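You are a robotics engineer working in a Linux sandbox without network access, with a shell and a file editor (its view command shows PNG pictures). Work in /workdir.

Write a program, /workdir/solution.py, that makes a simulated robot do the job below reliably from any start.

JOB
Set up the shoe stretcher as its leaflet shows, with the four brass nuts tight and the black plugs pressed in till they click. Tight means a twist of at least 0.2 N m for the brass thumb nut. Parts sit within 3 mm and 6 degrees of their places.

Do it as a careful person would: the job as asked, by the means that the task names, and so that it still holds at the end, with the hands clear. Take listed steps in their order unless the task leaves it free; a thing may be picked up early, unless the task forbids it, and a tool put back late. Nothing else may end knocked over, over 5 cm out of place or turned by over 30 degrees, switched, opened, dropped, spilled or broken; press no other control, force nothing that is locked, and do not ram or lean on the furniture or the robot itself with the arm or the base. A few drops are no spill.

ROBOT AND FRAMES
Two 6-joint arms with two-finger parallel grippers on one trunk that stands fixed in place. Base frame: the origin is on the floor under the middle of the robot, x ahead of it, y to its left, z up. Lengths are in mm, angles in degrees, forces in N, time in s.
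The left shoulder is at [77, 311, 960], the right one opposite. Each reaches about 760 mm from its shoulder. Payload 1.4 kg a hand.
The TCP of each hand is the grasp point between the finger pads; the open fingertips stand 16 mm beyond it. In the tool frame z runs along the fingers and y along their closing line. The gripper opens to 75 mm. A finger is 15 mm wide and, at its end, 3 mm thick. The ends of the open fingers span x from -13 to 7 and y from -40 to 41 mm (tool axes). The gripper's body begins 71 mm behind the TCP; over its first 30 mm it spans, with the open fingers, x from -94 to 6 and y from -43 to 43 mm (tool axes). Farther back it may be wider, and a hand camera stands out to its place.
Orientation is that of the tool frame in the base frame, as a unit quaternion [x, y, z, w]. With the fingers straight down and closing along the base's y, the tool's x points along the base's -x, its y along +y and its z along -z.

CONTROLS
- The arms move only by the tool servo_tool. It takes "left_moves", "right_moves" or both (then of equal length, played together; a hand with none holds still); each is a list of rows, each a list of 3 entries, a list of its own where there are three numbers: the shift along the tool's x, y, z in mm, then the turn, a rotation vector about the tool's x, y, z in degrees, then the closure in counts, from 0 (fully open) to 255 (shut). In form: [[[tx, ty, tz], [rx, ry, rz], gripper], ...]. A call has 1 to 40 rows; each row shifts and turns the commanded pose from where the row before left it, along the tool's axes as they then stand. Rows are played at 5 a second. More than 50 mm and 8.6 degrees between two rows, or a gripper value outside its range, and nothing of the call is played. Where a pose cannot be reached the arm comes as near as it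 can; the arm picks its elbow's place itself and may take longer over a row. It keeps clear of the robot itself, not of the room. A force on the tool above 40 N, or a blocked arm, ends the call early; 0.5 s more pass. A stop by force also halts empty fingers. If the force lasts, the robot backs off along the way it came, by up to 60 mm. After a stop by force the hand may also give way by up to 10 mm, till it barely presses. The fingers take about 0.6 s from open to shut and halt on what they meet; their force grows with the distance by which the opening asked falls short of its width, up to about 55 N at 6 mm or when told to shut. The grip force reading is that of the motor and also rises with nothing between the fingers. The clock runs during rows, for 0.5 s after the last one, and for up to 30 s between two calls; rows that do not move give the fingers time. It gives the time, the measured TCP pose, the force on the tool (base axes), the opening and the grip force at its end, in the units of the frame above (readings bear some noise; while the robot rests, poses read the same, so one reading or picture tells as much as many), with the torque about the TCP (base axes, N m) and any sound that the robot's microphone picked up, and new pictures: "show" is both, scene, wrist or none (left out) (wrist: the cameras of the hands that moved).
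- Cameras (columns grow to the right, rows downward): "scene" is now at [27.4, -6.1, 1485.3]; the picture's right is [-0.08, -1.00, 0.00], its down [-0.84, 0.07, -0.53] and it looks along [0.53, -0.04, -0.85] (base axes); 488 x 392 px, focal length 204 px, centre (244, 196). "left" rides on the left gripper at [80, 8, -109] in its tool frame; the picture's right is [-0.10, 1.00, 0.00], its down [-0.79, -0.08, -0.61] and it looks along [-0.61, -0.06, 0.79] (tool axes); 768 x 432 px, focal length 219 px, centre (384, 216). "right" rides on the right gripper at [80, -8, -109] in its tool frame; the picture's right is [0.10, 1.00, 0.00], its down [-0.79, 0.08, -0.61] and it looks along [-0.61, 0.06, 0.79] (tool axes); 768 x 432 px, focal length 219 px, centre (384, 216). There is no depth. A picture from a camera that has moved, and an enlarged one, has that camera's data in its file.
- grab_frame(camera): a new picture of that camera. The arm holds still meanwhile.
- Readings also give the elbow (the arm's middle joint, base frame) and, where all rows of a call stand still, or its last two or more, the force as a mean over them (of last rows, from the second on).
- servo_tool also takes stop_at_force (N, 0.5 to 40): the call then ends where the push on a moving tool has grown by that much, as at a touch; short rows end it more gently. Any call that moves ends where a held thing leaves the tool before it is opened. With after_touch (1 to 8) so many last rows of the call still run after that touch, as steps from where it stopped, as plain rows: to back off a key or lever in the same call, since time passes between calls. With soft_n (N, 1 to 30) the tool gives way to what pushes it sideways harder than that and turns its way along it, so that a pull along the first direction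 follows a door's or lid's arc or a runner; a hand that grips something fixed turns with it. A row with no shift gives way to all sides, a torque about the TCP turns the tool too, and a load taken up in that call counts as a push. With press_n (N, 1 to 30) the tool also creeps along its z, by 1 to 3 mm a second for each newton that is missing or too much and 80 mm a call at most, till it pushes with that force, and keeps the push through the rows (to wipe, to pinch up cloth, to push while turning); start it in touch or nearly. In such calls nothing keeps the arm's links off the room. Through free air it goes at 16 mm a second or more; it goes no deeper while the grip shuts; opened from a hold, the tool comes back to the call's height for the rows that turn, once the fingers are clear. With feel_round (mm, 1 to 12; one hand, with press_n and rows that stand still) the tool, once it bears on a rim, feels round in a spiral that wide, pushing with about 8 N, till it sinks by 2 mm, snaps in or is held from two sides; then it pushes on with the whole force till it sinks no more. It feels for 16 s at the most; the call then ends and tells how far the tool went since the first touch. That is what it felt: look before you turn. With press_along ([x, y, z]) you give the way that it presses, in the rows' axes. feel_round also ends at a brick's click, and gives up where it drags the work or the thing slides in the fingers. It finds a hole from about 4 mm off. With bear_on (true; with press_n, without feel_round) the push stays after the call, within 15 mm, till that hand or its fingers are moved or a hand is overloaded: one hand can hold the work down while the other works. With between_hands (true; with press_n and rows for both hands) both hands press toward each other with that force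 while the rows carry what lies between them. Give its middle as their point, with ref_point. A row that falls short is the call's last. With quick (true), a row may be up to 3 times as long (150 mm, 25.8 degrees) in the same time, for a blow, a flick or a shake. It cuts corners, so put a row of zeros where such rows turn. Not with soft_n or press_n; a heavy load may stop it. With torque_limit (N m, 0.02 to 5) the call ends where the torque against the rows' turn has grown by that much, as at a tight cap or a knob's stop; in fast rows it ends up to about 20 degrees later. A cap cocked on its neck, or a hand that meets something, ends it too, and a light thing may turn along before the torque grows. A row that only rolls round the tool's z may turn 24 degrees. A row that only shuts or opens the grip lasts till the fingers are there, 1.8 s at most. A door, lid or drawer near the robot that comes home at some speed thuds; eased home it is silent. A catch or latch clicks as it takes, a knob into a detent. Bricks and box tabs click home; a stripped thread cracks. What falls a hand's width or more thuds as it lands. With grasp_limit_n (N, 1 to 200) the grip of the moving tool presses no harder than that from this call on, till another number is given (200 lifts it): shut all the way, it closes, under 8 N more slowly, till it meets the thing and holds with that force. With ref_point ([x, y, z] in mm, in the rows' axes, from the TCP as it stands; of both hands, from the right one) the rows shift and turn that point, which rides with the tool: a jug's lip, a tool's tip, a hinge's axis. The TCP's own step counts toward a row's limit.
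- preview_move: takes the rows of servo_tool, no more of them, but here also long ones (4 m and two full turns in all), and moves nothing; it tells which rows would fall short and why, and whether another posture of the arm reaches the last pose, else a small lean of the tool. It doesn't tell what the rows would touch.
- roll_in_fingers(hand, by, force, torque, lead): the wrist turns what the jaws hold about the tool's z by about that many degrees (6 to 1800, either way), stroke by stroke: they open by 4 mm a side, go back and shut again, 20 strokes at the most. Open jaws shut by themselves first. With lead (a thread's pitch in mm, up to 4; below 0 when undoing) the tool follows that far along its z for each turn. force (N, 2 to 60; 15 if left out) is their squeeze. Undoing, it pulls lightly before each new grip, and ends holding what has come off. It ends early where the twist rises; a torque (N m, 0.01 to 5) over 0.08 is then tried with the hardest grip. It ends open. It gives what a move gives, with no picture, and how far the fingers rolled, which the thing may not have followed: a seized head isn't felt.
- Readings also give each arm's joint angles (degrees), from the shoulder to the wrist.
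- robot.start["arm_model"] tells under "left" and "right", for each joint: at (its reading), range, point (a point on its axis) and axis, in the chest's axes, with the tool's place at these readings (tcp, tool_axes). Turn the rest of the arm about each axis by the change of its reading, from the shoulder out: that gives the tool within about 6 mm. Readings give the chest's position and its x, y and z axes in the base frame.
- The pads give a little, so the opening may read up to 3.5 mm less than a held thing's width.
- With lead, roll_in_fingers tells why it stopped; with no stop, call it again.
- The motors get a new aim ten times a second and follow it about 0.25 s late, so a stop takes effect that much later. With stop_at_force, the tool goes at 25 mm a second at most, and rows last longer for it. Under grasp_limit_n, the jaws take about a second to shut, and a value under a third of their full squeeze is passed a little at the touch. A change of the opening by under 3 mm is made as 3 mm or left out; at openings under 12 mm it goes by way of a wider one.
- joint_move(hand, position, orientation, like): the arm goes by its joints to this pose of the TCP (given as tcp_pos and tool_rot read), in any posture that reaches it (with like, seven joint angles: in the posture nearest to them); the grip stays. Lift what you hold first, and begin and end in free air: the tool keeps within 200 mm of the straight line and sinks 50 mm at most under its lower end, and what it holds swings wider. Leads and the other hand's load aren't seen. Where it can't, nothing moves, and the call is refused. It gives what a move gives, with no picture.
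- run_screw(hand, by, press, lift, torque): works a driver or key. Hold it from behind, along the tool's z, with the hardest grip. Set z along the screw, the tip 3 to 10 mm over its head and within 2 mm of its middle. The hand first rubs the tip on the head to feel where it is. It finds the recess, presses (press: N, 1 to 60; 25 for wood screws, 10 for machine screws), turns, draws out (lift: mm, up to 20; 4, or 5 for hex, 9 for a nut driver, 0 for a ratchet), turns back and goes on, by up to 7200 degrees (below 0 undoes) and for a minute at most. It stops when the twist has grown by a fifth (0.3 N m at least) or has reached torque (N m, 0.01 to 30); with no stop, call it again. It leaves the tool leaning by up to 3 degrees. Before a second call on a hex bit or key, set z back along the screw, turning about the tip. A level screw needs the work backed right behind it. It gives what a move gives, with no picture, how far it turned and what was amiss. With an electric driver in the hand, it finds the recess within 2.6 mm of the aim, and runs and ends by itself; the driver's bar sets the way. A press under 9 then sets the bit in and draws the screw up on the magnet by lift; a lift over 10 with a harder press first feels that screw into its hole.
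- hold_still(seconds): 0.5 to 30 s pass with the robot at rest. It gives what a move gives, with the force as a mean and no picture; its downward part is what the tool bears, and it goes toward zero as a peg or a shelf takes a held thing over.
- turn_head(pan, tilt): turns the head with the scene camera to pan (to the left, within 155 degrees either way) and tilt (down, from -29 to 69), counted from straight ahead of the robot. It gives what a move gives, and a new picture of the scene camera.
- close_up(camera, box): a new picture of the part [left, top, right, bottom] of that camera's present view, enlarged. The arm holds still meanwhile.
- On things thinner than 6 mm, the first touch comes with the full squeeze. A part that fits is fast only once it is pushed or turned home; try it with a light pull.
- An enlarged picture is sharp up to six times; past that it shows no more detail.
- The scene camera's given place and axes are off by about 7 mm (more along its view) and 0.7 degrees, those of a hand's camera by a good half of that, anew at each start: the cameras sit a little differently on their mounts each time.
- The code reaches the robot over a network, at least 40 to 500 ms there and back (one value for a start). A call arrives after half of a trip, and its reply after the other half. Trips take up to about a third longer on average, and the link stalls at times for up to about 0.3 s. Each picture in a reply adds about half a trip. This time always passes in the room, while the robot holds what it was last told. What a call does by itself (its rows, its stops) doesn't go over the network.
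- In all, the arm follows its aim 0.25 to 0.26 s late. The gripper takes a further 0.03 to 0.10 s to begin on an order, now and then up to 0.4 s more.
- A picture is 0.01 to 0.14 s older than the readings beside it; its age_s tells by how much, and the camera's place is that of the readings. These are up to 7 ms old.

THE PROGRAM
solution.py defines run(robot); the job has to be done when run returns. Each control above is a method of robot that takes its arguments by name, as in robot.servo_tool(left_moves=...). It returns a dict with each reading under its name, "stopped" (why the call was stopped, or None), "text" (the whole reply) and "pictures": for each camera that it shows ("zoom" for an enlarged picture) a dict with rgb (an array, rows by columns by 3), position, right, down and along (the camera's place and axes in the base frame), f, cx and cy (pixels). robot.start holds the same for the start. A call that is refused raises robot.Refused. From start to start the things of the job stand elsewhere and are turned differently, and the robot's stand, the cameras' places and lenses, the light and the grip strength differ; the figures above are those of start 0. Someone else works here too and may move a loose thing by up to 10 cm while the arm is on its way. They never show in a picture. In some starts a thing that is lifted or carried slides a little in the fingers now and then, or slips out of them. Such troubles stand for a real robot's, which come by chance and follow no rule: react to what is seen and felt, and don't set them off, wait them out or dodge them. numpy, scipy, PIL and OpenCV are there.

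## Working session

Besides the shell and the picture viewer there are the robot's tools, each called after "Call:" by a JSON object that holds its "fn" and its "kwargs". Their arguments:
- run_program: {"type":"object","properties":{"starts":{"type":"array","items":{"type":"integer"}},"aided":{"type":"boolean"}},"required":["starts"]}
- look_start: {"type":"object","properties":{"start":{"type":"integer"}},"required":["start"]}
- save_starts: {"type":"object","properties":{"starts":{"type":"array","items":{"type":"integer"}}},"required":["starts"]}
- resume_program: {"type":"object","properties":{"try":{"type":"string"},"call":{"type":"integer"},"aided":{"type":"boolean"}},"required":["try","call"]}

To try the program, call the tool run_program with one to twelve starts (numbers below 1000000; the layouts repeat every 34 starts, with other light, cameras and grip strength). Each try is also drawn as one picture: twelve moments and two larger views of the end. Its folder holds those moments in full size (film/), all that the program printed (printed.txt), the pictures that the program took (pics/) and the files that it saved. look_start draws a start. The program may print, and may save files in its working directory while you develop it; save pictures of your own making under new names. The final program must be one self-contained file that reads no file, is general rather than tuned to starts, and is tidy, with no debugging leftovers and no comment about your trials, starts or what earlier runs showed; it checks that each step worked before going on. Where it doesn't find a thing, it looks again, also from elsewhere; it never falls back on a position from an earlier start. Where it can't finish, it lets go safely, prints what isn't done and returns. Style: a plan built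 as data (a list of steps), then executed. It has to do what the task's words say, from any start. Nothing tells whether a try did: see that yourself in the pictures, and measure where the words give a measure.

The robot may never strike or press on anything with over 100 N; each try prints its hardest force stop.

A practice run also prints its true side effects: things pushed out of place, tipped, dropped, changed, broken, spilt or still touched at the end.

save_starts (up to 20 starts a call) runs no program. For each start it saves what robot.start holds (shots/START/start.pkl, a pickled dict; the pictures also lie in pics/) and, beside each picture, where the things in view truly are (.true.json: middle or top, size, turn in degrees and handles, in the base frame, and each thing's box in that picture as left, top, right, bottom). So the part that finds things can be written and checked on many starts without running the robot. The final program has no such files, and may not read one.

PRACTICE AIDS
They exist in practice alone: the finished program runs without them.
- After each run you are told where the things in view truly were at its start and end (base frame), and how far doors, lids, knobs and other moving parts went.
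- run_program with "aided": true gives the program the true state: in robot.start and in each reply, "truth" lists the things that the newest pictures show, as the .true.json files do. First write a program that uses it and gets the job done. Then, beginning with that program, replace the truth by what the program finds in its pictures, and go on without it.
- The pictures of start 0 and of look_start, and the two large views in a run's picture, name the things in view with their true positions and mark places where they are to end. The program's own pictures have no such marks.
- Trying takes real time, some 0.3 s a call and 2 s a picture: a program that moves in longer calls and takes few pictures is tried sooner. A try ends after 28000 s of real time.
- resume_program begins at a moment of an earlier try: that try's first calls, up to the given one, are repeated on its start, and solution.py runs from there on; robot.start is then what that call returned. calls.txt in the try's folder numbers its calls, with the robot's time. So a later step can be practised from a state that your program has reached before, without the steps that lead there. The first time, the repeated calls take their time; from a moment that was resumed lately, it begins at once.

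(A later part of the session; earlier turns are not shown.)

```bash
cd /workdir && cat src/g_plans.py
```

```text
# ---------------------------------------------------------------- planning grasps and ways

ROOM_COST = np.array([np.inf, 14, 6, 3, 1.6, 1, .5, .25, .1, 0])
OPENINGS = ((15, .2), (11, .5), (8, 1), (5.5, 2.5))
REGRASP, QUARTER_TURN, HOVER = 2.5, 8., 40.
# How far from a shoulder the fingers can still get behind a part, and how far they can grip one.
REACH, NEAR = 728., 692.
BITE, PAD = (-2, 0, 9), [(4, 0, 13), (-4, 0, 13), (4, 0, 5), (-9, 0, 5)]
TILTS, ROUGH_TILTS = np.arange(-30, 56, 5), (-28, -15, -5, 10, 25, 40, 50, 55)
# Where along a part its sides are gripped, and how far above its underside the fingertips end.
GRIPS = {"heel riser": ((14, 4, 28), (2.5,)), "heel block": ((14, 4, 28), (12, 19)),
         "instep block": ((10, 2), (3,)), "wedge": ((-8, 8), (9, 15)),
         "inner toe": ((62, 50, 74, 20), (8, 13)), "outer toe": ((45, 56, 34, 18), (8, 13))}


def square_holds(kind):
    """Firm holds on a resting part: x, y, the fingers' heading, their tilts, the tips' height, and a cost."""
    if kind == "nut":
        return [(x, 0, 0, TILTS, low, .4 * (x != 0) + .6 * (low > 4)) for x in (0, -4, 3) for low in (3.5, 6.5)]
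    if kind == "plug":
        return [(-6, 0, 180, (-35, -33), 2.2, 0), (-1, 0, 0, (48, 52, 55), 2.2, .5)]
    xs, lows = GRIPS[kind.replace("left ", "").replace("right ", "")]
    solid = SHAPES[kind].solids[0]
    rim, found = solid.samples[(solid.samples[:, 2] < .1) & (np.abs(solid.along[:, 0]) > .7)], []
    for rank, x in enumerate(xs):
        near = rim[np.abs(rim[:, 0] - x) < 7]
        sides = near[near[:, 1] > 0], near[near[:, 1] < 0]
        slope, y = np.mean([np.polyfit(side[:, 0] - x, side[:, 1], 1) for side in sides], 0)
        found += [(x, y, np.degrees(slope) + back, TILTS, low, .3 * rank + .4 * (low > lows[0]))
                  for back in (0, 180) for low in (lows if x > SHAPES[kind].centre[0] - 30 else [lows[0] + 2])]
    if kind == "wedge":
        found += [(9.5, 0, yaw, TILTS, low, .4 * (low > lows[0]) - .5) for yaw in (90, 270) for low in lows]
    middle = SHAPES[kind].centre
    return [(x - middle[0], y - middle[1], *rest, cost + 3 * ramp(middle[0] - x, 30, 50))
            for x, y, *rest, cost in found]


def rough_holds(kind):
    """Holds that only serve to move a part to a better place: as above, and a sideways lean."""
    lowest = {"plug": 2.5, "nut": 3.5}.get(kind) or square_holds(kind)[0][4]
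    ends = (0, -5) if kind == "plug" else (0, -5, 5) if kind == "nut" else (0, -7, 7, -14, 14)
    leans = (12, -12) if kind == "plug" else (12, -12, 24, -24)
    variants = [*product(ends, (0,), (0, 3.5)), *product((0,), leans, (0,))]
    yaws = {"nut": [0], "plug": range(0, 360, 15), "wedge": range(0, 360, 15), "instep block": range(0, 360, 15)}.get(
        kind, [back + skew for back in (0, 180) for skew in (-24, -12, 0, 12, 24)])
    for yaw, (ahead, aside, higher) in product(yaws, variants):
        skew = min(abs(wrap(2 * yaw)) / 2, 12 + abs(wrap(4 * yaw)) / 4)
        cost = .3 + min(skew / 6, 3) + abs(aside) / 4 + abs(ahead) / 5 + higher / 3.5
        if kind != "instep block" or ahead >= 0 or skew <= 15:
            yield (*(ahead * turn("z", yaw)[:2, 0]), yaw, ROUGH_TILTS, lowest + higher, cost, aside)
    if "heel" in kind:
        yield from ((0, 0, yaw, TILTS, lowest, 7, 0) for yaw in (90, 270))


def turning_holds(points):
    """Holds on a part that lies the wrong way up, across wherever it is narrowest."""
    yaws, top = np.arange(0, 360, 5), points[:, 2].max()
    lengths, widths = np.ptp(at(turn("z", -yaws), points), axis=1).T[:2]
    narrow = (widths < ndimage.minimum_filter(widths, 5, mode="wrap") + .02) & (widths < 66)
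    for yaw, length in zip(yaws[narrow], lengths[narrow]):
        for ahead, low in product((0, -.2, .2), {2.5, max(top / 2 - 5, 2.5), max(top - 14, 2.5)}):
            x, y = ahead * min(length, 70) * turn("z", yaw)[:2, 0]
            yield x, y, yaw, (-35, -25, -10, 10, 25, 40, 52), low, 3 * abs(ahead), 0


class Grasps:
    """The tool's poses in a part's frame that grip it as it lies; a firm one is square enough to fit it with."""

    def __init__(self, kind, tip=np.eye(4)):
        lying, rows = RESTING[kind] @ tip, []
        points = at(lying, SURFACES[kind])
        if lean(tip) > 1:
            holds = [(*hold, False) for hold in turning_holds(points)]
        else:
            holds = [(*hold, 0, True) for hold in square_holds(kind)] + [(*hold, False) for hold in rough_holds(kind)]
        for x, y, yaw, tilts, low, cost, aside, firm in holds:
            place = shift(x, y) @ turn("z", yaw)
            local, rough = at(inv(place), points), not firm and kind != "plug"
            across = local[np.abs(local[:, 0]) < 35, 1]
            width = np.ptp(across) + 10 * np.radians(abs(aside)) * (kind != "plug")
            for hand in turn("x", aside) @ hand_pose(0, np.array(tilts)):
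                lowest = at(hand, box((-5, 6.5), (-width / 2 - 8, width / 2 + 8), (16,)))[:, 2].min()
                bite = at(hand, BITE)
                pose = place @ shift(-bite[0], (across.min() + across.max()) / 2 - bite[1], low - lowest) @ hand
                grasp = inv(lying) @ pose
                # The part slips away if it is much wider elsewhere than between the pads.
                pads = at(grasp, PAD) + np.multiply.outer((0, -3, 3), (inv(lying) @ place)[:3, 0])[:, None]
                chords = SHAPES[kind].solids[0].chords(pads, grasp[:3, 1]).max(1)
                slips = chords[0] < width - 5 if lean(tip) > 1 else ramp(chords.max() - chords[0], 1.2, 2.2) * rough
                # The wedge is squeezed out of fingers that point toward its wide end.
                slips = max(slips, ramp(-grasp[0, 2], .46, .67) * (kind == "wedge"))
                if at(pose, (0, 0, 16))[2] < points[:, 2].max() - 5:
                    rows.append((grasp, width, cost + 15 * slips, firm))
        self.pose, self.width, self.cost, self.firm = (np.array(column) for column in zip(*rows))


SURFACES = {kind: np.vstack([np.vstack([solid.points, solid.samples[::3], solid.centre]) for solid in shape.solids])
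            for kind, shape in SHAPES.items()}
GRASPS = {kind: Grasps(kind) for kind in NEEDED}


def catches(kind, seat):
    """The heights above its seat at which a part can catch on a pin or on the edge of a hole."""
    if kind == "plug":
        return [9.1]
    if "toe" in kind:
        return [PIN_TOP, PIN_TOP - 6]
    return [top - seat[2, 3] for top in (POST_TOP, 46, DOWEL_TOP)[:1 if kind == "nut" else 3]]


def spins(kind, seated):
    """The turns about its own axis that leave a part as it is, as far as a grasp goes."""
    spinning = kind == "nut" or kind == "plug" and seated
    return turn("z", np.arange(0, 360, 15. if seated else 10.) if spinning else np.zeros(1))


def assess(arm, relief, tools, width, rise=HOVER):
    """What it costs to come straight down to each tool pose, and how wide the fingers should be there."""
    cost, gap = np.full(tools.shape[:-2], np.inf), np.zeros(tools.shape[:-2])
    q = arm.calibration.joints(tools)
    ok = within(q) & (tools[..., 2, 2] < -.2)
    above = q.copy()
    above[ok] = arm.calibration.joints(shift(z=rise) @ tools[ok])
    ok &= within(above)
    width = np.broadcast_to(width, ok.shape)
    for k in np.array_split(np.argwhere(ok), ok.sum() // 1000 + 1):
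        k = tuple(k.T)
        frames = arm.calibration.frames(q[k])
        body = ROOM_COST[body_room(arm, relief, frames)]
        reach = np.linalg.norm(finger_points(0.)[:, ::2], axis=1)
        gaps = np.minimum([width[k] + more for more, _ in OPENINGS], 75)
        fingers = [ROOM_COST[relief.room(at(frames[6], finger_points(wide)), 1 + reach / 50, ramp(reach, 40, 200))]
                   + extra + 3 * ramp(wide - width[k], more, 0) + np.where(wide < width[k] + 2, np.inf, 0)
                   for wide, (more, extra) in zip(gaps, OPENINGS)]
        limits = np.minimum(np.minimum(q[k], above[k]) - LOWEST, HIGHEST - np.maximum(q[k], above[k]))
        cramped = 2 * ramp(limits[:, 2:], 14, 3).max(1) + 3 * ramp(np.minimum(q[k], above[k])[:, 2], 50, 32)
        steep = (np.degrees(np.arccos(np.clip(-frames[6][:, 2, 2], -1, 1))) / 55) ** 2 + .3 * frames[6][:, 2, 0].clip(0)
        gap[k] = np.take_along_axis(gaps, np.argmin(fingers, 0)[None], 0)[0]
        own = ROOM_COST[own_room(arm, q[k] + lag(arm.sign, q[k], np.tanh(2 * (q[k] - above[k]))), gap[k])]
        cost[k] = np.maximum(body + np.min(fingers, 0), own) + cramped + steep
    for failed in arm.shunned:
        like = (tools[..., :3, :3] * failed[:3, :3]).sum((-1, -2)) > 1 + 2 * np.cos(np.radians(20))
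        cost += 3 * (like & (np.linalg.norm((tools - failed)[..., :3, 3], axis=-1) < 25))
    return cost, gap


def best_spin(arm, relief, kind, poses, grasps, widths, seated=False):
    """For each pose of a part and each grasp: the cost, the tool's pose and the opening."""
    tools = poses[:, None, None] @ spins(kind, seated)[:, None] @ grasps
    if seated:
        height = max(HOVER, catches(kind, poses[0])[0] + 25)
        cost, gap = assess(arm, relief, shift(z=4 * (kind == "plug")) @ tools, widths, height)
    else:
        cost, gap = assess(arm, relief, tools, widths)
    i, j = np.indices((len(poses), len(grasps)))
    k = cost.argmin(1)
    return cost[i, k, j], tools[i, k, j], gap[i, k, j]


def grip_costs(room, relief, part):
    """What it costs to take a part where it lies, by arm and grasp."""
    grasps = GRASPS[part.kind]
    return np.array([best_spin(arm, relief, part.kind, part.pose[None], inv(part.tip) @ grasps.pose, grasps.width)[0][0]
                     for arm in room.arms]) + grasps.cost


def stop_costs(room, relief, kind, stops):
    """What it costs to leave a part at each of these stops and take it firmly later."""
    grasps = GRASPS[kind]
    k = grasps.firm & (grasps.cost < .3)
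    costs = [best_spin(arm, relief, kind, stops, grasps.pose[k], grasps.width[k])[0] for arm in room.arms]
    return np.min(costs, (0, 2)) + room.risk(kind, stops)


class Route:
    """The cheapest way of a part to its goal: which hand takes it how, and where it may be set down on the way.

    The goal is a seat, or several places on the table. Reluctance is an added cost for each arm."""

    def __init__(self, room, relief, part, goal, reluctance=(0, 0)):
        kind, grasps = part.kind, GRASPS[part.kind]
        holds = inv(part.tip) @ grasps.pose

        def costs(poses, wanted, holds=grasps.pose, seated=False):
            """By arm, pose and grasp."""
            table = np.full((len(room.arms), len(poses), len(grasps.cost)), np.inf)
            for arm, row, k in zip(room.arms, table, np.broadcast_to(wanted, table.shape[::2])):
                if k.any():
                    row[:, k] = best_spin(arm, relief, kind, poses, holds[k], grasps.width[k], seated)[0]
            return table

        def cheapest(table, count):
            return np.isfinite(table) & (table <= np.sort(table, None)[count])

        def laying():
            lay = costs(shift(z=3) @ self.stops, cheapest(take, 30), holds)
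            return (lay + self.rest[:, None]).min(1, initial=np.inf)

        take = grip_costs(room, relief, part) + np.array(reluctance)[:, None]
        if goal.ndim == 3:
            self.stops, self.rest = goal, stop_costs(room, relief, kind, goal)
            total = take + laying()
        else:
            self.stops, self.rest = np.zeros((0, 4, 4)), np.zeros(0)
            fit = costs(goal[None], grasps.firm, seated=True)[:, 0] + grasps.cost
            total = take + (fit if lean(part.tip) < 1 else np.inf)
        if goal.ndim == 2 and total.min() > 3 + REGRASP and np.isfinite(take).any():
            stops = room.stops(relief, kind)
            toll = REGRASP + room.risk(kind, stops)
            rest = (costs(stops, cheapest(fit, 7)) + grasps.cost + fit[:, None]).min((0, 2)) + toll
            best = np.argsort(rest)[:40]
            self.stops, self.rest = stops[best], rest[best]
            total = np.minimum(total, take + laying())
            for stride, enough in ((len(stops) // 45 * 2 + 1, 6 + 2 * REGRASP), (1, 25)):
                if total.min() > enough:
                    k = np.r_[best[:15], np.arange(len(stops))[::stride]]
                    self.stops, self.rest = stops[k], rest[k]
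                    legs = costs(self.stops, grasps.cost < .4)
                    for _ in range(2):
                        onward = (legs + self.rest[:, None]).min(1, keepdims=True, initial=np.inf)
                        self.rest = np.minimum(self.rest, (legs + onward).min((0, 2)) + toll[k])
                    total = np.minimum(total, take + laying())
        a, g = np.unravel_index(total.argmin(), total.shape)
        self.cost, self.arm, self.grasp, self.width = total[a, g], room.arms[a], holds[g], grasps.width[g]
        self.firm, self.take = grasps.firm[g] and lean(part.tip) < 1, take.min()
        _, tools, gaps = best_spin(self.arm, relief, kind, part.pose[None], holds[g, None], self.width)
        self.tool, self.gap = tools[0, 0], gaps[0, 0]


def releases(arm, kind, grasp, width):
    """With each of DOWNS pointing down: what it costs to let go of a part, and how high over the table it then is."""
    hand = at(grasp, np.vstack([finger_points(width + OPENINGS[2][0]), hand_points(arm)]))
    height = np.maximum((hand @ DOWNS.T).max(0) + 6 - (SHAPES[kind].points @ DOWNS.T).max(0), 3)
    aside, ahead = (DOWNS @ grasp[:3, 1:3]).T
    cost = QUARTER_TURN * LIES[kind].turns + (height + LIES[kind].drop) / 6 + 2 * np.abs(aside)
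    return np.where(ahead > .3, cost, np.inf), height


class Turn:
    """The cheapest way to take a part that lies the wrong way up, to let it go nearer to its proper side."""

    firm, stops, rest, take = False, (), 0., np.inf

    def __init__(self, room, relief, part, reluctance):
        grasps = Grasps(part.kind, part.tip)
        tools = part.pose @ grasps.pose
        costs, gaps = np.swapaxes([assess(arm, relief, tools, grasps.width) for arm in room.arms], 0, 1)
        costs += grasps.cost + np.array(reluctance)[:, None]
        for g in np.flatnonzero(np.isfinite(costs).any(0)):
            costs[:, g] += releases(room.arms[0], part.kind, grasps.pose[g], grasps.width[g])[0].min() - QUARTER_TURN
        a, g = np.unravel_index(costs.argmin(), costs.shape)
        self.cost, self.arm, self.tool, self.gap = costs[a, g], room.arms[a], tools[g], gaps[a, g]
        self.grasp, self.width = grasps.pose[g], grasps.width[g]


def tips_on(point, tilts):
    """Tool poses that set the lowest edge of the shut fingertips on a point."""
    hands = hand_poses(15., tilts)
    tips = 16 * hands[:, :3, 2] + (2 + 2 * ramp(-hands[:, 2, :1], .25, .55)) * hands[:, :3, 0]
    tips[:, 2] = at(hands, [(-2.8, 0, 16), (5, 0, 16)])[..., 2].min(1)
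    return shift(*(point - tips).T) @ hands


class Drag:
    """The cheapest way to slide a part to where it can be gripped, with a finger over its edge or in a hole."""

    COST, SHUT = 9., -3.
    WAYS = np.array([length * way for way in circle(1, 0) for length in (25, 45, 70, 100, 140, 190)])

    def __init__(self, room, relief, part, reluctance=(0, 0)):
        self.cost, self.arm, self.gap = np.inf, room.arms[0], 0.
        contacts = [*self.over_edge(part), *self.in_holes(part)]
        tools, pulls, places, costs, strokes = (np.concatenate(column) for column in zip(*contacts))
        ways, grasps, levers = self.free_ways(room, relief, part), GRASPS[part.kind], places - part.middle()
        k = grasps.cost < 4
        ends = shift(*ways.T) @ part.pose @ inv(part.tip)
        takes = [best_spin(arm, relief, part.kind, ends, grasps.pose[k], grasps.width[k])[0] for arm in room.arms]
        onward = np.min(takes + grasps.cost[k], (0, 2)) + np.linalg.norm(ways, axis=1) / 40 + self.COST
        for arm, added in zip(room.arms, reluctance):
            first = assess(arm, relief, tools, self.SHUT, 25)[0] + costs
            for rest, way in sorted(zip(onward + added, ways), key=lambda pair: pair[0]):
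                askew = 1 - pulls @ unit(way)
                askew = np.where(askew < .2, 10 * askew + np.abs(np.cross(levers, unit(way))[:, 2]) / 5, np.inf)
                easy = np.argsort(first + askew)[:12]
                if rest + (first + askew).min() < self.cost:
                    path = shift(*np.linspace(0 * way, way, 9).T)[:, None] @ tools[easy]
                    cost = rest + (askew + costs)[easy] + assess(arm, relief, path, self.SHUT, 25)[0].max(0)
                    if cost.min() < self.cost:
                        best = easy[cost.argmin()]
                        self.cost, self.arm, self.tool = cost.min(), arm, tools[best]
                        self.way = unit(way) * min(np.linalg.norm(way), strokes[best])

    @staticmethod
    def over_edge(part):
        """Tool poses with a finger's back on the part; for each its pull, where it touches, cost and longest stroke.

        A flat finger only rolls a plug, and must stop before its tip gets over it."""
        points = at(part.pose, SURFACES[part.kind])
        for side, (x, y, z) in product((1, -1), ((-4, 5.3, 4), (-1, 3.7, 11))):
            hands = hand_poses(7.5, np.arange(14, 72, 4.)) @ turn("z", 90 * side)
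            faces = at(hands, [(0, -.98 * side, .19)])[:, 0]
            depth = faces @ points.T
            touching = ramp(depth - depth.min(1, keepdims=True), 2.5, 0)
            touched = touching @ points / touching.sum(1, keepdims=True)
            touched += faces * (depth.min(1) - (touched * faces).sum(1))[:, None]
            flat = ramp(180 - lean(hands), 55, 70)
            strokes = np.where((flat > .3) & (part.kind == "plug"), 2 * (17 - z), np.inf)
            tools = shift(*touched.T) @ hands @ shift(-x, y * side, -z)
            yield tools, unit(faces * (1, 1, 0)), touched, 4 * flat + (z - 4) / 2, strokes

    @staticmethod
    def in_holes(part):
        """The same with a corner of the fingertips in one of the part's holes."""
        tips = finger_points(0.)[finger_points(0.)[:, 2] > 14]
        for (x, y, radius), roll in product(part.shape.holes, (0, 35, -35, 65, -65)):
            if radius > 4 and not part.tumbled():
                hands = hand_poses(7.5, np.arange(28, 66, 6.)) @ turn("z", roll)
                corners = at(hands, tips)
                corners = corners[np.arange(len(hands)), corners[..., 2].argmin(1)]
                mouth, pulls = at(part.pose, (x, y, part.shape.top(x) - 1)), -unit(hands[:, :3, 2] * (1, 1, 0))
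                foot = ((at(part.pose, part.shape.points) - mouth) @ pulls.T).max(0)
                costs = 2 + 3 * ramp(foot, 25, 8) + 3 * (abs(roll) > 50)
                yield shift(*(mouth - 1.5 * pulls - corners).T) @ hands, pulls, mouth + 0 * pulls, costs, 70 + 0 * foot

    def free_ways(self, room, relief, part):
        points = at(part.pose, SURFACES[part.kind])
        points = points - 2 * unit(points - part.middle())
        points = points + np.linspace(0, 1, 12)[:, None, None, None] * self.WAYS[:, None]
        overlaps = (relief.heights.ravel()[relief.cells(points)] > 10 * TABLE + 20).sum(-1)
        safe = room.inside(part.middle() + self.WAYS) >= min(room.inside(part.middle()) - 4, 40)
        return self.WAYS[(overlaps <= overlaps[0]).all(0) & (overlaps[-1] == 0) & safe]


class Rake:
    """A sweep with the straight side of a toe half, held so, that brings a far part toward an arm.

    The toe half follows path, turned inward as far as the arm allows; met are the loose parts in its way."""

    def __init__(self, room, part, toe, grasp):
        arm, relief = min(room.arms, key=lambda arm: arm.distance(part.middle())), room.relief(*room.loose(*NEEDED))
        front = toe.shape.points[toe.shape.points[:, 0] > 100]
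        edge = max(front[:, 1], key=abs)
        side, body = np.sign(edge), at(part.pose, SURFACES[part.kind]) - part.middle() * (1, 1, 0)
        place, steps, angles = part.middle() * (1, 1, 0), [], np.arange(4, 45, 2.)
        while not steps or arm.distance(place) > NEAR - 22 and len(steps) < 48:
            facings = shift(*place) @ turn("z", arm.bearing(place) + side * angles)
            along, across = np.moveaxis(body @ facings[:, :3, :2] * (1, side), -1, 0)
            poses = facings @ shift(.4 * along.max(1) + 18 - front[:, 0].max(), side * across.min(1) - edge, TABLE + 2)
            k = (assess(arm, relief, poses @ grasp, 30.)[0] - angles / 4).argmin()
            steps += [(poses[k] @ shift(y=-9 * side), place)] * (not steps) + [(poses[k], place)]
            place, angles = at(facings[k], (0, 5 * side, 0)), angles[k] + np.arange(-1, 3.)
        path, places = (np.array(column) for column in zip(*steps))
        swept = np.concatenate([at(path, SURFACES[toe.kind]), body + places[:, None] + (0, 0, 2),
                                at(path @ grasp, np.vstack([hand_points(arm), finger_points(30.)]))], 1)
        others = [other for other in room.loose(*NEEDED) if other not in (part, toe)]
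        met = np.array([np.linalg.norm(swept - other.middle(), axis=2).min(1) < other.shape.radius + 10
                        for other in others])
        met = np.maximum.accumulate(met.reshape(-1, len(path)), 1)
        cost = assess(arm, relief, path @ grasp, 30.)[0] + ROOM_COST[relief.room(swept, 0, 0)]
        cost = np.maximum.accumulate(cost) + 4 * met.sum(0) + np.arange(len(path)) / 10
        left = np.array([arm.distance(place) for place in places])
        enough = (left < (REACH if left[0] > REACH else NEAR) - 9) & (room.inside(places) > 30)
        cost += np.where(enough, np.maximum(left - NEAR + 20, 0) / 3, np.inf)
        last = cost.argmin()
        self.cost, self.arm, self.toe, self.path = cost[last], arm, toe, path[:last + 1]
        self.way, self.met = places[last] - places[0], [other for other, hit in zip(others, met[:, last]) if hit]


def best_rake(room, part):
    """The cheapest rake, with what it takes to fetch its toe half by the heel; None if there is none."""
    toes = room.loose(*(kind for kind in NEEDED if "toe" in kind and kind != part.kind))
    rakes = [Rake(room, part, toe, grasp) for toe in toes for grasp in GRASPS[toe.kind].pose[GRASPS[toe.kind].firm]
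             if grasp[0, 2] > .74 and at(grasp, BITE)[0] < 40]
    best, least = None, np.inf
    for rake in sorted(rakes, key=lambda rake: rake.cost):
        if rake.cost + 5 < least:
            cost = rake.cost + Route(room, room.relief(rake.toe, *rake.met), rake.toe, rake.path[0]).cost
            best, least = (rake, cost) if cost < least else (best, least)
    return best


def best_move(room, relief, part, goal, reluctance=(0, 0)):
    route = Turn(room, relief, part, reluctance) if part.tumbled() else Route(room, relief, part, goal, reluctance)
    raised = rise(part.kind, part.pose @ inv(part.tip)) > 1
    if raised or route.take < 6 or route.cost < Drag.COST + 4 + 4 * (part.kind == "plug"):
        return route
    return min(route, Drag(room, relief, part, reluctance), key=lambda move: move.cost)


def in_the_way(room, part, seat, cost):
    """The loose parts without which a part could be brought to its seat for clearly less than this cost."""
    def distance(other):
        return np.linalg.norm(other.middle() - part.middle()) - other.shape.radius

    def cost_without(others):
        return best_move(room, room.relief(part, *others), part, seat).cost

    near = [other for other in room.loose(*NEEDED) if other is not part and distance(other) < 200]
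    least = cost_without(near)
    if not least < cost - 6:
        return []
    for other in sorted(near, key=distance, reverse=True):
        if len(near) > 1 and cost_without(set(near) - {other}) < least + 2.5:
            near.remove(other)
    return near


def hand_room(arm, relief, q, gap, held):
    """The margins that the hand, and the points that it holds, keep on their way at these joint angles."""
    frames = arm.calibration.frames(q)
    fingers = relief.room(at(frames[6], np.vstack([finger_points(gap), held])), 3, 1)
    return np.where(within(q, 1), np.min([fingers, body_room(arm, relief, frames), own_room(arm, q, gap)], 0), -1)


def plan_way(arm, relief, end, gap, held):
    """Joint angles from where the arm stands to end: straight up, low over or round what is between, and down."""
    def climb(q):
        tool = arm.calibration.frames(q)[6]
        path = arm.calibration.joints(shift(z=np.arange(0, 170, 10.)) @ tool)
        path += q - path[0] if within(path[0], -5) else 0
        path[0] = q
        room = np.minimum(hand_room(arm, relief, np.nan_to_num(path), gap, held), len(Relief.MARGINS))
        room[1:][np.cumsum(~within(path[1:], 1)) > 0] = -2
        return path[:room.argmax() + 1], max(room.max(), 0)

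    def drawn_in(q, radius):
        tool = arm.calibration.frames(q)[6]
        inward = (arm.shoulder() - tool[:3, 3]) * (1, 1, 0)
        nearer = arm.calibration.joints(shift(*inward * max(1 - radius / np.linalg.norm(inward), 0)) @ tool)
        return nearer if within(nearer, 5) else q

    def cross(corners, spare):
        """The way through these corners, lifted by the shoulder where it has to be, and its greatest height."""
        lifts = np.arange(0, 60, 2.)[:, None] * (0, -1, 0, 0, 0, 0)
        path = np.vstack([corners[:1], *(arm.swing_path(a, b, 15) for a, b in zip(corners, corners[1:]))])
        way = np.arange(len(path))
        wanted = np.minimum(np.minimum(first + way // 2, last + way[::-1] // 2), len(Relief.MARGINS)) - spare
        clear = np.array([hand_room(arm, relief, q + lifts, gap, held) for q in path]) >= wanted[:, None]
        lift = np.where(clear.any(1), clear.argmax(1), np.inf)
        lift = (lift[:, None] - np.maximum(np.abs(way[:, None] - way) - 1, 0)).max(0)
        if not (np.isfinite(lift).all() and clear[way, lift.astype(int)].all()):
            return None, np.inf
        path = path + lifts[lift.astype(int)]
        return path, arm.calibration.frames(path)[6][:, 2, 3].max()

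    (up, first), (down, last) = climb(arm.q), climb(end)
    ends = np.array([up[-1], down[-1]])
    low = max(arm.calibration.frames(ends)[6][:, 2, 3].max() + 20, 125)
    detours = [[], *([drawn_in(q, radius) for q in ends] for radius in (500, 420, 340)),
               [np.r_[q[0], PARKED[1:4], q[4:]] for q in ends]]
    for spare in (0, 2, 4, 9):
        over, least = None, np.inf
        for detour in detours:
            path, height = cross(np.array([ends[0], *detour, ends[1]]), spare) if least > low else (None, np.inf)
            if height < least - 15:
                over, least = path, height
        if over is not None:
            return np.vstack([up[1:][::-2][::-1], arm.swing_path(up[-1], over[0]), over[1:][::-2][::-1],
                              arm.swing_path(over[-1], down[-1]), down[:-1][::2][::-1]])
    raise Trouble("no way for the hand was found")
```

```bash
cd /workdir && cat src/d_arm.py src/z_plan.py
```

```text
# ---------------------------------------------------------------- the arms

SIDES = {"left": -1, "right": 1}
LOWEST = np.array([-148, -88, 29, -88, 2, -118.])
HIGHEST = np.array([173, 118, 165, 88, 178, 118.])
PARKED = np.array([-60, -10, 105, 75, 90, 0.])
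UPPER_ARM, FOREARM, ELBOW_OFFSET, WRIST, TCP = 264., 245., 60., 74., (44., 0., 166.4)
STIFFNESS = np.radians([80, 80, 80, 10, 10, 10])
MASSES = ((1, (0, 0, 130), 1.4), (2, (-50, 0, 125), 1.), (3, (0, 0, 50), .45), (4, (0, 0, 30), .4),
          (5, (0, 0, 70), .7))


class Trouble(Exception):
    """Something did not go as planned."""


def links(sign, q):
    """The frames of the six links and of the tool, in the robot's base frame."""
    steps = (shift(60, -300 * sign, 960) @ turn("z", sign * q[..., 0]), shift(x=20) @ turn("y", q[..., 1]),
             shift(z=UPPER_ARM) @ turn("y", q[..., 2]), shift(-ELBOW_OFFSET, 0, FOREARM) @ turn("y", q[..., 3]),
             shift(z=WRIST) @ turn("x", sign * (q[..., 4] - 90)), turn("z", sign * q[..., 5]), shift(*TCP))
    frames = [steps[0]]
    for step in steps[1:]:
        frames.append(frames[-1] @ step)
    return frames


def angles(sign, tool):
    """The joint angles for a tool pose in the robot's base frame; NaN beyond reach."""
    wrist = (tool @ shift(*np.negative(TCP)))[..., :3, 3] - (60, -300 * sign, 960)
    swing = np.degrees(np.arctan2(wrist[..., 1], wrist[..., 0]))
    local = turn("z", -swing) @ tool
    aside = -np.degrees(np.arcsin(np.clip(local[..., 1, 2], -1, 1)))
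    pitch = np.arctan2(local[..., 0, 2], local[..., 2, 2]) % (2 * np.pi)
    out = np.hypot(wrist[..., 0], wrist[..., 1]) - 20 - WRIST * np.sin(pitch)
    up = wrist[..., 2] - WRIST * np.cos(pitch)
    fore = np.hypot(FOREARM, ELBOW_OFFSET)
    cosine = (out ** 2 + up ** 2 - UPPER_ARM ** 2 - fore ** 2) / (2 * UPPER_ARM * fore)
    bend = np.arccos(np.where(np.abs(cosine) <= 1, cosine, np.nan))
    shoulder = np.degrees(np.arctan2(out, up) - np.arctan2(fore * np.sin(bend), UPPER_ARM + fore * np.cos(bend)))
    elbow = np.degrees(bend + np.arctan2(ELBOW_OFFSET, FOREARM))
    roll = heading(turn("x", -aside) @ turn("y", -np.degrees(pitch)) @ local)
    return np.stack([sign * swing, shoulder, elbow, np.degrees(pitch) - shoulder - elbow, 90 + sign * aside,
                     sign * roll], -1)


def joint_axes(sign, frames):
    senses = (sign, 1, 1, 1, sign, sign)
    return [sense * link[..., :3, k] for link, k, sense in zip(frames, (2, 1, 1, 1, 0, 2), senses)]


def gravity(sign, q):
    """The torque (N m) of the arm's weight on each joint."""
    frames = links(sign, q)
    axes, torque = joint_axes(sign, frames), np.zeros(q.shape)
    for k, centre, mass in MASSES:
        place = (frames[k] @ np.append(centre, 1))[..., :3]
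        for j in range(1, k + 1):
            arm = place - frames[j][..., :3, 3]
            torque[..., j] += mass * 9.81e-3 * (arm[..., 0] * axes[j][..., 1] - arm[..., 1] * axes[j][..., 0])
    return torque


def within(q, margin=3.):
    return ((q > LOWEST + margin) & (q < HIGHEST - margin)).all(-1)


def hand_pose(yaw, tilt):
    """Fingers down and closing across the heading yaw, leaning by tilt so that they point along it."""
    return turn("z", yaw) @ turn("y", 180 - np.asarray(tilt, float))


def hand_poses(step, tilts):
    """The hand at each of these tilts, at headings all round."""
    return hand_pose(np.arange(0, 360, step)[:, None], tilts).reshape(-1, 4, 4)


class Calibration:
    """Where a hand and its camera truly are for given joint readings, learnt from views of the plate.

    The unknowns: each joint's offset, sag under load and play, the camera's mount, and the arm's base.
    The arm is set up so that its offsets leave the hand's home place as read, which ties the base to them."""

    USUAL = np.r_[0, .2, -.5, 0, 0, 0, 0, .04, .06, .42, .55, 0, -.14, -.06, -.02, -.06, -.13, -.09,
                  0, 0, 0, -.15, 0, 0, 1, 0, -1, 0, -.85, 0]
    DOUBT = spread(.5, .7, .6, 3.5, 1.5, 2.5, .001, .03, .05, .15, .3, .001, *[.04] * 6,
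                   3, 3, 3.5, .3, .35, .35, 10, 10, 2.5, .35, .5, 1)
    WOBBLE = spread(.45, .45, .45, .1, .1, .1)

    def __init__(self, sign, base):
        self.sign, self.base = sign, base
        self.mount = frame(np.array([[.0998 * sign, -.7882, -.6073], [.995, .0791 * sign, .0609 * sign],
                                     [0, -.6103, .7922]]), (80, -7.8 * sign, -109.4))
        self.mount = twist(untwist(self.mount))
        self.tie = np.array([(0, -4.9 * sign, 0), (.5, 0, 1), (4.5, 0, 1.6),
                             (4.15, 0, -.7), (0, 2.3 * sign, 0), (0, -.7 * sign, 0)])
        self.values, self.doubt = self.USUAL.copy(), self.DOUBT.copy()
        self.views, self.finger_views = [], []

    def tool(self, q, play, load=None, values=None):
        v = self.values if values is None else values
        load = gravity(self.sign, q) if load is None else load
        true = q + v[..., :6] + v[..., 6:12] * load + v[..., 12:18] * play
        return self.robot(v) @ links(self.sign, true)[6]

    def robot(self, values=None):
        v, shoulder = self.values if values is None else values, shift(60, -300 * self.sign, 960)
        tied = shift(*np.moveaxis(v[..., :6] @ self.tie, -1, 0))
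        return self.base @ shoulder @ tied @ twist(v[..., 24:30]) @ inv(shoulder)

    def frames(self, q):
        true = q + self.values[:6] + self.values[6:12] * gravity(self.sign, q)
        return [self.robot() @ link for link in links(self.sign, true)]

    def camera(self, values=None):
        return self.mount @ twist((self.values if values is None else values)[..., 18:24])

    def joints(self, tool, play=0.):
        v = self.values
        true = angles(self.sign, inv(self.robot()) @ tool)
        return true - v[:6] - v[6:12] * gravity(self.sign, true - v[:6]) - v[12:18] * play

    def varied(self):
        return self.values + np.vstack([np.zeros(30), .01 * np.eye(30)])

    def camera_doubt(self, q, play):
        """The covariance of the camera's pose, in its own frame."""
        cameras = self.tool(q, play, values=self.varied()) @ self.camera(self.varied())
        slope = untwist(inv(cameras[0]) @ cameras[1:]).T / .01
        return slope @ self.doubt @ slope.T + carried(self.WOBBLE, self.mount)

    def learn(self, q, play, fit):
        """Takes in a fit of the plate."""
        wobble = carried(self.WOBBLE, self.mount @ fit.pose)
        told = np.linalg.inv(np.linalg.inv(fit.told + 1e-6 * np.eye(6)) + wobble)
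        self.views.append((q, play.copy(), gravity(self.sign, q), fit.pose, np.linalg.cholesky(told).T))
        self.solve()

    def learn_fingers(self, fit):
        """Takes in a fit of the hand's own fingertips."""
        told = np.linalg.inv(np.linalg.inv(fit.told + 1e-6 * np.eye(6)) + spread(.3, .2, .3, .3, .3, .3))
        self.finger_views.append((fit.pose, np.linalg.cholesky(told).T))
        self.solve()

    def solve(self):
        prior = np.linalg.inv(self.DOUBT)
        for _ in range(3):
            varied, misses = self.varied()[:, None], []
            if self.views:
                q, play, load, pose, root = (np.array(column) for column in zip(*self.views))
                miss = untwist(self.tool(q, play, load, varied) @ self.camera(varied) @ pose)
                misses.append((root @ miss[..., None])[..., 0])
            if self.finger_views:
                pose, root = (np.array(column) for column in zip(*self.finger_views))
                misses.append((root @ untwist(self.camera(varied) @ pose)[..., None])[..., 0])
            miss = np.concatenate(misses, 1)
            slope = ((miss[1:] - miss[0]) / .01).reshape(30, -1).T
            trust = np.repeat(1 / (1 + (miss[0] ** 2).sum(1) / 30), 6)
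            self.doubt = np.linalg.inv(prior + slope.T @ (trust[:, None] * slope))
            gradient = slope.T @ (trust * miss[0].ravel()) + prior @ (self.values - self.USUAL)
            self.values = self.values - self.doubt @ gradient


def lag(sign, q, way):
    """How far a joint's command must lead it to move it that way against its friction."""
    load = gravity(sign, q)
    friction = np.array([.28, .6, .8, 1.1, 1., .78]) + (0, .11, 0, .1, .1, 0) * np.abs(load)
    return way * friction - (0, .03, 0, 0, 0, 0) * load


class Arm:
    """One arm: its readings, its commanded pose, moves that allow for its friction, and tool poses that have failed."""

    def __init__(self, link, name):
        self.link, self.name, self.sign = link, name, SIDES[name]
        self.q, self.play, self.grip, self.white = None, np.zeros(6), 0, None
        self.calibration, self.bias, self.misses = Calibration(self.sign, np.eye(4)), np.zeros(3), 0
        self.shunned = []

    def read(self, reply):
        axes = Rotation.from_quat(reply[self.name + "_tool_rot"]).as_matrix()
        self.measured = frame(axes, reply[self.name + "_tcp_pos"])
        coarse = np.delete(np.array(reply[self.name + "_joint angles"], float), 2)
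        tools = links(self.sign, coarse + np.vstack([np.zeros(6), .01 * np.eye(6)]))[6]
        scale = 1 / np.array([.1, .1, .1, .035, .035, .035])
        slope = (untwist(inv(tools[0]) @ tools[1:]) * scale).T / .01
        miss = untwist(inv(tools[0]) @ self.measured) * scale
        q = coarse + np.linalg.solve(slope.T @ slope + np.eye(6) / .03 ** 2, slope.T @ miss)
        if self.q is None:
            self.command = self.measured
        else:
            self.play = np.clip(self.play + (q - self.q) / .12, -1, 1)
        self.q, self.gap = q, reply[self.name + "_finger_gap"]
        self.force = np.array(reply.get(self.name + "_mean force", reply[self.name + "_force"]))
        self.torque = np.array(reply[self.name + "_ft_torque"])

    def tool(self):
        return self.calibration.tool(self.q, self.play)

    def camera(self):
        return self.tool() @ self.calibration.camera()

    def shoulder(self):
        return self.calibration.frames(self.q)[0][:3, 3]

    def distance(self, point):
        return np.linalg.norm((point - self.shoulder())[:2])

    def bearing(self, point):
        return np.degrees(np.arctan2(*(point - self.shoulder())[1::-1]))

    def correct(self, miss):
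        """Learns by how much the hand misses its aims at the place where it is."""
        self.misses += 1
        self.bias = np.clip(self.bias + np.clip(miss, -4, 4) * max(1 / (self.misses + .8), .3), -7, 7)

    def send(self, commands, grip=None, rest=2, **options):
        """Plays commanded joint angles, one row each; the reason if the robot stopped."""
        if not np.isfinite(commands).all():
            raise Trouble("the place is out of reach")
        self.grip = self.grip if grip is None else grip
        poses = list(links(self.sign, np.array(commands))[6]) if len(commands) else []
        rows = []
        for pose in poses:
            step = untwist(inv(self.command) @ pose)
            n = int(max(np.linalg.norm(step[:3]) / 45, np.linalg.norm(step[3:]) / 8)) + 1
            for k in range(n, 0, -1):
                step = untwist(inv(self.command) @ pose) / k
                rows.append([step[:3].tolist(), step[3:].tolist(), self.grip])
                self.command = self.command @ twist(step)
        rows += [[[0, 0, 0], [0, 0, 0], self.grip]] * rest
        for first in range(0, len(rows), 40):
            reply = self.link.call("servo_tool", **{self.name + "_moves": rows[first:first + 40]}, **options)
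            if reply["stopped"] or any("out of reach" in key for key in reply):
                for arm in self.link.arms.values():
                    arm.relax()
                if reply["stopped"] or first + 40 < len(poses):
                    return reply["stopped"] or "the arm fell short"
        return None

    def relax(self):
        """Makes the pose where the hand stands the commanded one."""
        self.command = self.measured
        try:
            self.link.call("joint_move", hand=self.name, position=self.command[:3, 3].tolist(),
                           orientation=Rotation.from_matrix(self.command[:3, :3]).as_quat().tolist())
        except self.link.robot.Refused:
            pass

    def yielding(self, q, point, force):
        """How far the commands must lead the soft joints for the hand to exert this force at a world point."""
        frames, robot = links(self.sign, q), inv(self.calibration.base)
        point, force = at(robot, point), robot[:3, :3] @ force
        return np.stack([(axis * np.cross(point - link[..., :3, 3], force) / 1000).sum(-1)
                         for link, axis in zip(frames, joint_axes(self.sign, frames))], -1) / STIFFNESS

    def lead(self, path):
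        """The commands that take the joints along a path of joint angles."""
        where, way, ways = self.q.copy(), np.zeros(6), []
        for q in path:
            moves = np.abs(q - where) > (.04, .04, .05, .1, .1, .2)
            way = np.where(moves, np.sign(q - where), way)
            where = np.where(moves, q, where)
            ways.append(way)
        return path + lag(self.sign, path, np.array(ways))

    def swing_path(self, start, end, step=30.):
        tools = links(self.sign, start + np.linspace(0, 1, 9)[:, None] * (end - start))[6]
        moves = untwist(inv(tools[:-1]) @ tools[1:])
        length = np.maximum(np.linalg.norm(moves[:, :3], axis=1), 5 * np.linalg.norm(moves[:, 3:], axis=1)).sum()
        return start + np.linspace(0, 1, int(length / step) + 2)[1:, None] * (end - start)

    def line_path(self, start, end, step):
        move = untwist(inv(start) @ end)
        n = int(max(np.linalg.norm(move[:3]), 3 * np.linalg.norm(move[3:])) / step) + 1
        poses = start @ twist(np.linspace(0, 1, n + 1)[:, None] * move)
        path = self.calibration.joints(poses)
        return self.calibration.joints(poses[1:], np.clip(self.play + (path[1:] - path[0]) / .12, -1, 1))

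    def line(self, end, step=8., **options):
        return self.send(self.lead(self.line_path(self.tool(), end, step)), **options)

    def set_grip(self, gap, **options):
        return self.send([], int(round(np.clip(255 * (1 - gap / 75), 0, 255))), **{"rest": 4} | options)

    def look(self, points=None):
        """A picture of the hand's camera, enlarged to the given world points."""
        if points is None:
            return View(self.link.call("grab_frame", camera=self.name)["pictures"][self.name], self.white)
        return self.link.zoom(self.name, at(inv(self.camera()), points), self.white)


class Link:
    """The robot, with every reply passed on to the arms."""

    def __init__(self, robot):
        self.robot, self.heard = robot, []
        self.lenses = {name: View(picture, np.ones(3)) for name, picture in robot.start["pictures"].items()}
        self.arms = {name: Arm(self, name) for name in SIDES}
        for arm in self.arms.values():
            arm.read(robot.start)

    def call(self, control, **arguments):
        reply = getattr(self.robot, control)(**arguments)
        self.heard += [reply["heard"]] if "heard" in reply else []
        if "left_tcp_pos" in reply:
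            for arm in self.arms.values():
                arm.read(reply)
        return reply

    def zoom(self, camera, points, white):
        """A picture enlarged to points given in the camera's frame."""
        lens = self.lenses[camera]
        pixels = np.clip(lens.pixels(points), 0, lens.size)
        half = lens.size * np.clip((np.ptp(pixels, axis=0) / lens.size).max(), 1 / 6, 1) / 2
        middle = np.clip((pixels.min(0) + pixels.max(0)) / 2, half, lens.size - half)
        corners = [int(round(v)) for v in (*(middle - half), *(middle + half))]
        return View(self.call("close_up", camera=camera, box=corners)["pictures"]["zoom"], white)

    def overview(self, points):
        """One large picture of the head's camera, joined from enlargements, that shows the points (base frame)."""
        picture = self.call("grab_frame", camera="scene")["pictures"]["scene"]
        lens, zoom = View(picture), 5
        pixels = np.clip(lens.pixels(at(inv(lens.given), points)), 0, lens.size)
        tile = lens.size // zoom
        count = np.minimum(np.ceil(np.ptp(pixels, axis=0) / (tile - 1)), zoom).astype(int)
        size = count * (tile - 1) + 1
        corner = np.clip((pixels.min(0) + pixels.max(0) - size) / 2, 0, lens.size - size).astype(int)
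        whole = dict(picture, rgb=np.zeros((*(size[::-1] * zoom), 3), np.uint8), f=lens.f * zoom,
                     cx=(picture["cx"] - corner[0]) * zoom, cy=(picture["cy"] - corner[1]) * zoom)
        for place in np.ndindex(*count):
            first = corner + place * (tile - 1)
            corners = [*first.tolist(), *(first + tile).tolist()]
            part = self.call("close_up", camera="scene", box=corners)["pictures"]["zoom"]
            k = whole["f"] / part["f"]
            move = [[k, 0, whole["cx"] - .5 - k * (part["cx"] - .5)], [0, k, whole["cy"] - .5 - k * (part["cy"] - .5)]]
            same = picture["rgb"][first[1]:first[1] + tile[1], first[0]:first[0] + tile[0]]
            cv2.warpAffine(cv2.convertScaleAbs(part["rgb"], alpha=same.mean() / part["rgb"].mean()), np.array(move),
                           whole["rgb"].shape[1::-1], whole["rgb"], cv2.INTER_LINEAR, cv2.BORDER_TRANSPARENT)
        return whole


# ---------------------------------------------------------------- the job

Step = namedtuple("Step", "title action arguments")
BOTH = (("left", 1), ("right", -1))


def both(action, kind, x, y, z, title):
    """The same step for the left and the right stretcher."""
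    return [Step(f"{title} ({side} stretcher)", action, (kind.format(side), shift(x, sign * y, z)))
            for side, sign in BOTH]


def in_turn(*lists):
    return [step for steps in zip(*lists) for step in steps]


BLOCKS = [*both("slide_on", "instep block", INSTEP_POST, STRETCHER, 26, "fit the instep block"),
          *both("slide_on", "heel block", HEEL_POST, STRETCHER, 12, "fit the heel block")]
PLAN = [
    Step("find the plate and the parts", "survey", ()),
    *(Step(f"calibrate the {side} hand", "calibrate", (side,)) for side, _ in BOTH),
    Step("look for hidden parts", "scan_front", ()),
    Step("rake in what lies out of reach", "bring_in", ()),
    *both("slide_on", "heel riser", HEEL_POST, STRETCHER, 0, "fit the heel riser"),
    *both("slide_on", "wedge", INSTEP_POST, STRETCHER, 0, "fit the spreader wedge"),
    *both("slide_on", "{} inner toe", *INNER_PIN, 0, "fit the inner toe half"),
    *both("slide_on", "{} outer toe", *OUTER_PIN, 0, "fit the outer toe half"),
    *(step for half, x, y in (("inner", 64.2, 39.7), ("outer", 56.3, 95)) for step in in_turn(
        both("plug_in", "plug", x, y, 26, f"stand a plug in the {half} toe half"),
        both("press_home", "plug", x, y, 26, f"press the {half} plug till it clicks"))),
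    Step("move the nuts that the blocks would shut in", "make_room", ("nut", [step.arguments for step in BLOCKS])),
    *BLOCKS,
    *(step for post, x in (("instep", INSTEP_POST), ("heel", HEEL_POST)) for step in in_turn(
        both("slide_on", "nut", x, STRETCHER, 53.5, f"slip a nut over the {post} post"),
        both("tighten", "nut", x, STRETCHER, 46, f"tighten the {post} nut"))),
]


class Job(Hands):
    """Carries out steps, and gets the hands free again when one goes wrong."""

    ATTEMPTS = 12

    def attempt(self, title, action, *arguments):
        """Tells whether an action went through, and prints why if it did not."""
        try:
            action(*arguments)
            return True
        except (Trouble, self.link.robot.Refused, ValueError, LookupError, cv2.error) as trouble:
            print(f"{title}: {trouble}")
            note("TROUBLE", title, trouble, *[__import__("traceback").format_exc()] * (not isinstance(trouble, Trouble)))
            return False

    def do(self, step):
        for _ in range(self.ATTEMPTS):
            self.aim = None
            if self.attempt(step.title, getattr(self, step.action), *step.arguments):
                return True
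            self.recover()
            if self.hold:
                break
        return False

    def recover(self):
        """Notes the pose that has failed, lays down what is held and opens the fingers."""
        for lay_down in (self.set_down, self.set_down, self.set_down, self.put_back, self.put_back):
            hold = self.hold
            if hold and hold.arm.gap < .5 * hold.width:
                hold.part.pose, self.hold, self.aim = hold.pose(), None, None
                self.room.lose(hold.part)
            if self.aim:
                (arm, tool), self.aim = self.aim, None
                arm.shunned.append(tool)
            if self.hold and self.attempt(f"lay down the {hold.part.kind}", lay_down):
                self.aim = None
        for arm in self.arms:
            if arm.grip == 255 and not self.hold:
                arm.set_grip(arm.gap + 12)

    def withdraw(self):
        for arm in self.arms:
            self.attempt(f"park the {arm.name} arm", self.park, arm)


def run(robot):
    job, steps = Job(robot), list(PLAN)
    while steps and job.do(steps[0]):
        steps.pop(0)
    job.withdraw()
    print("Not done: " + "; ".join(step.title for step in steps) if steps else "The shoe stretcher is set up.")
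```

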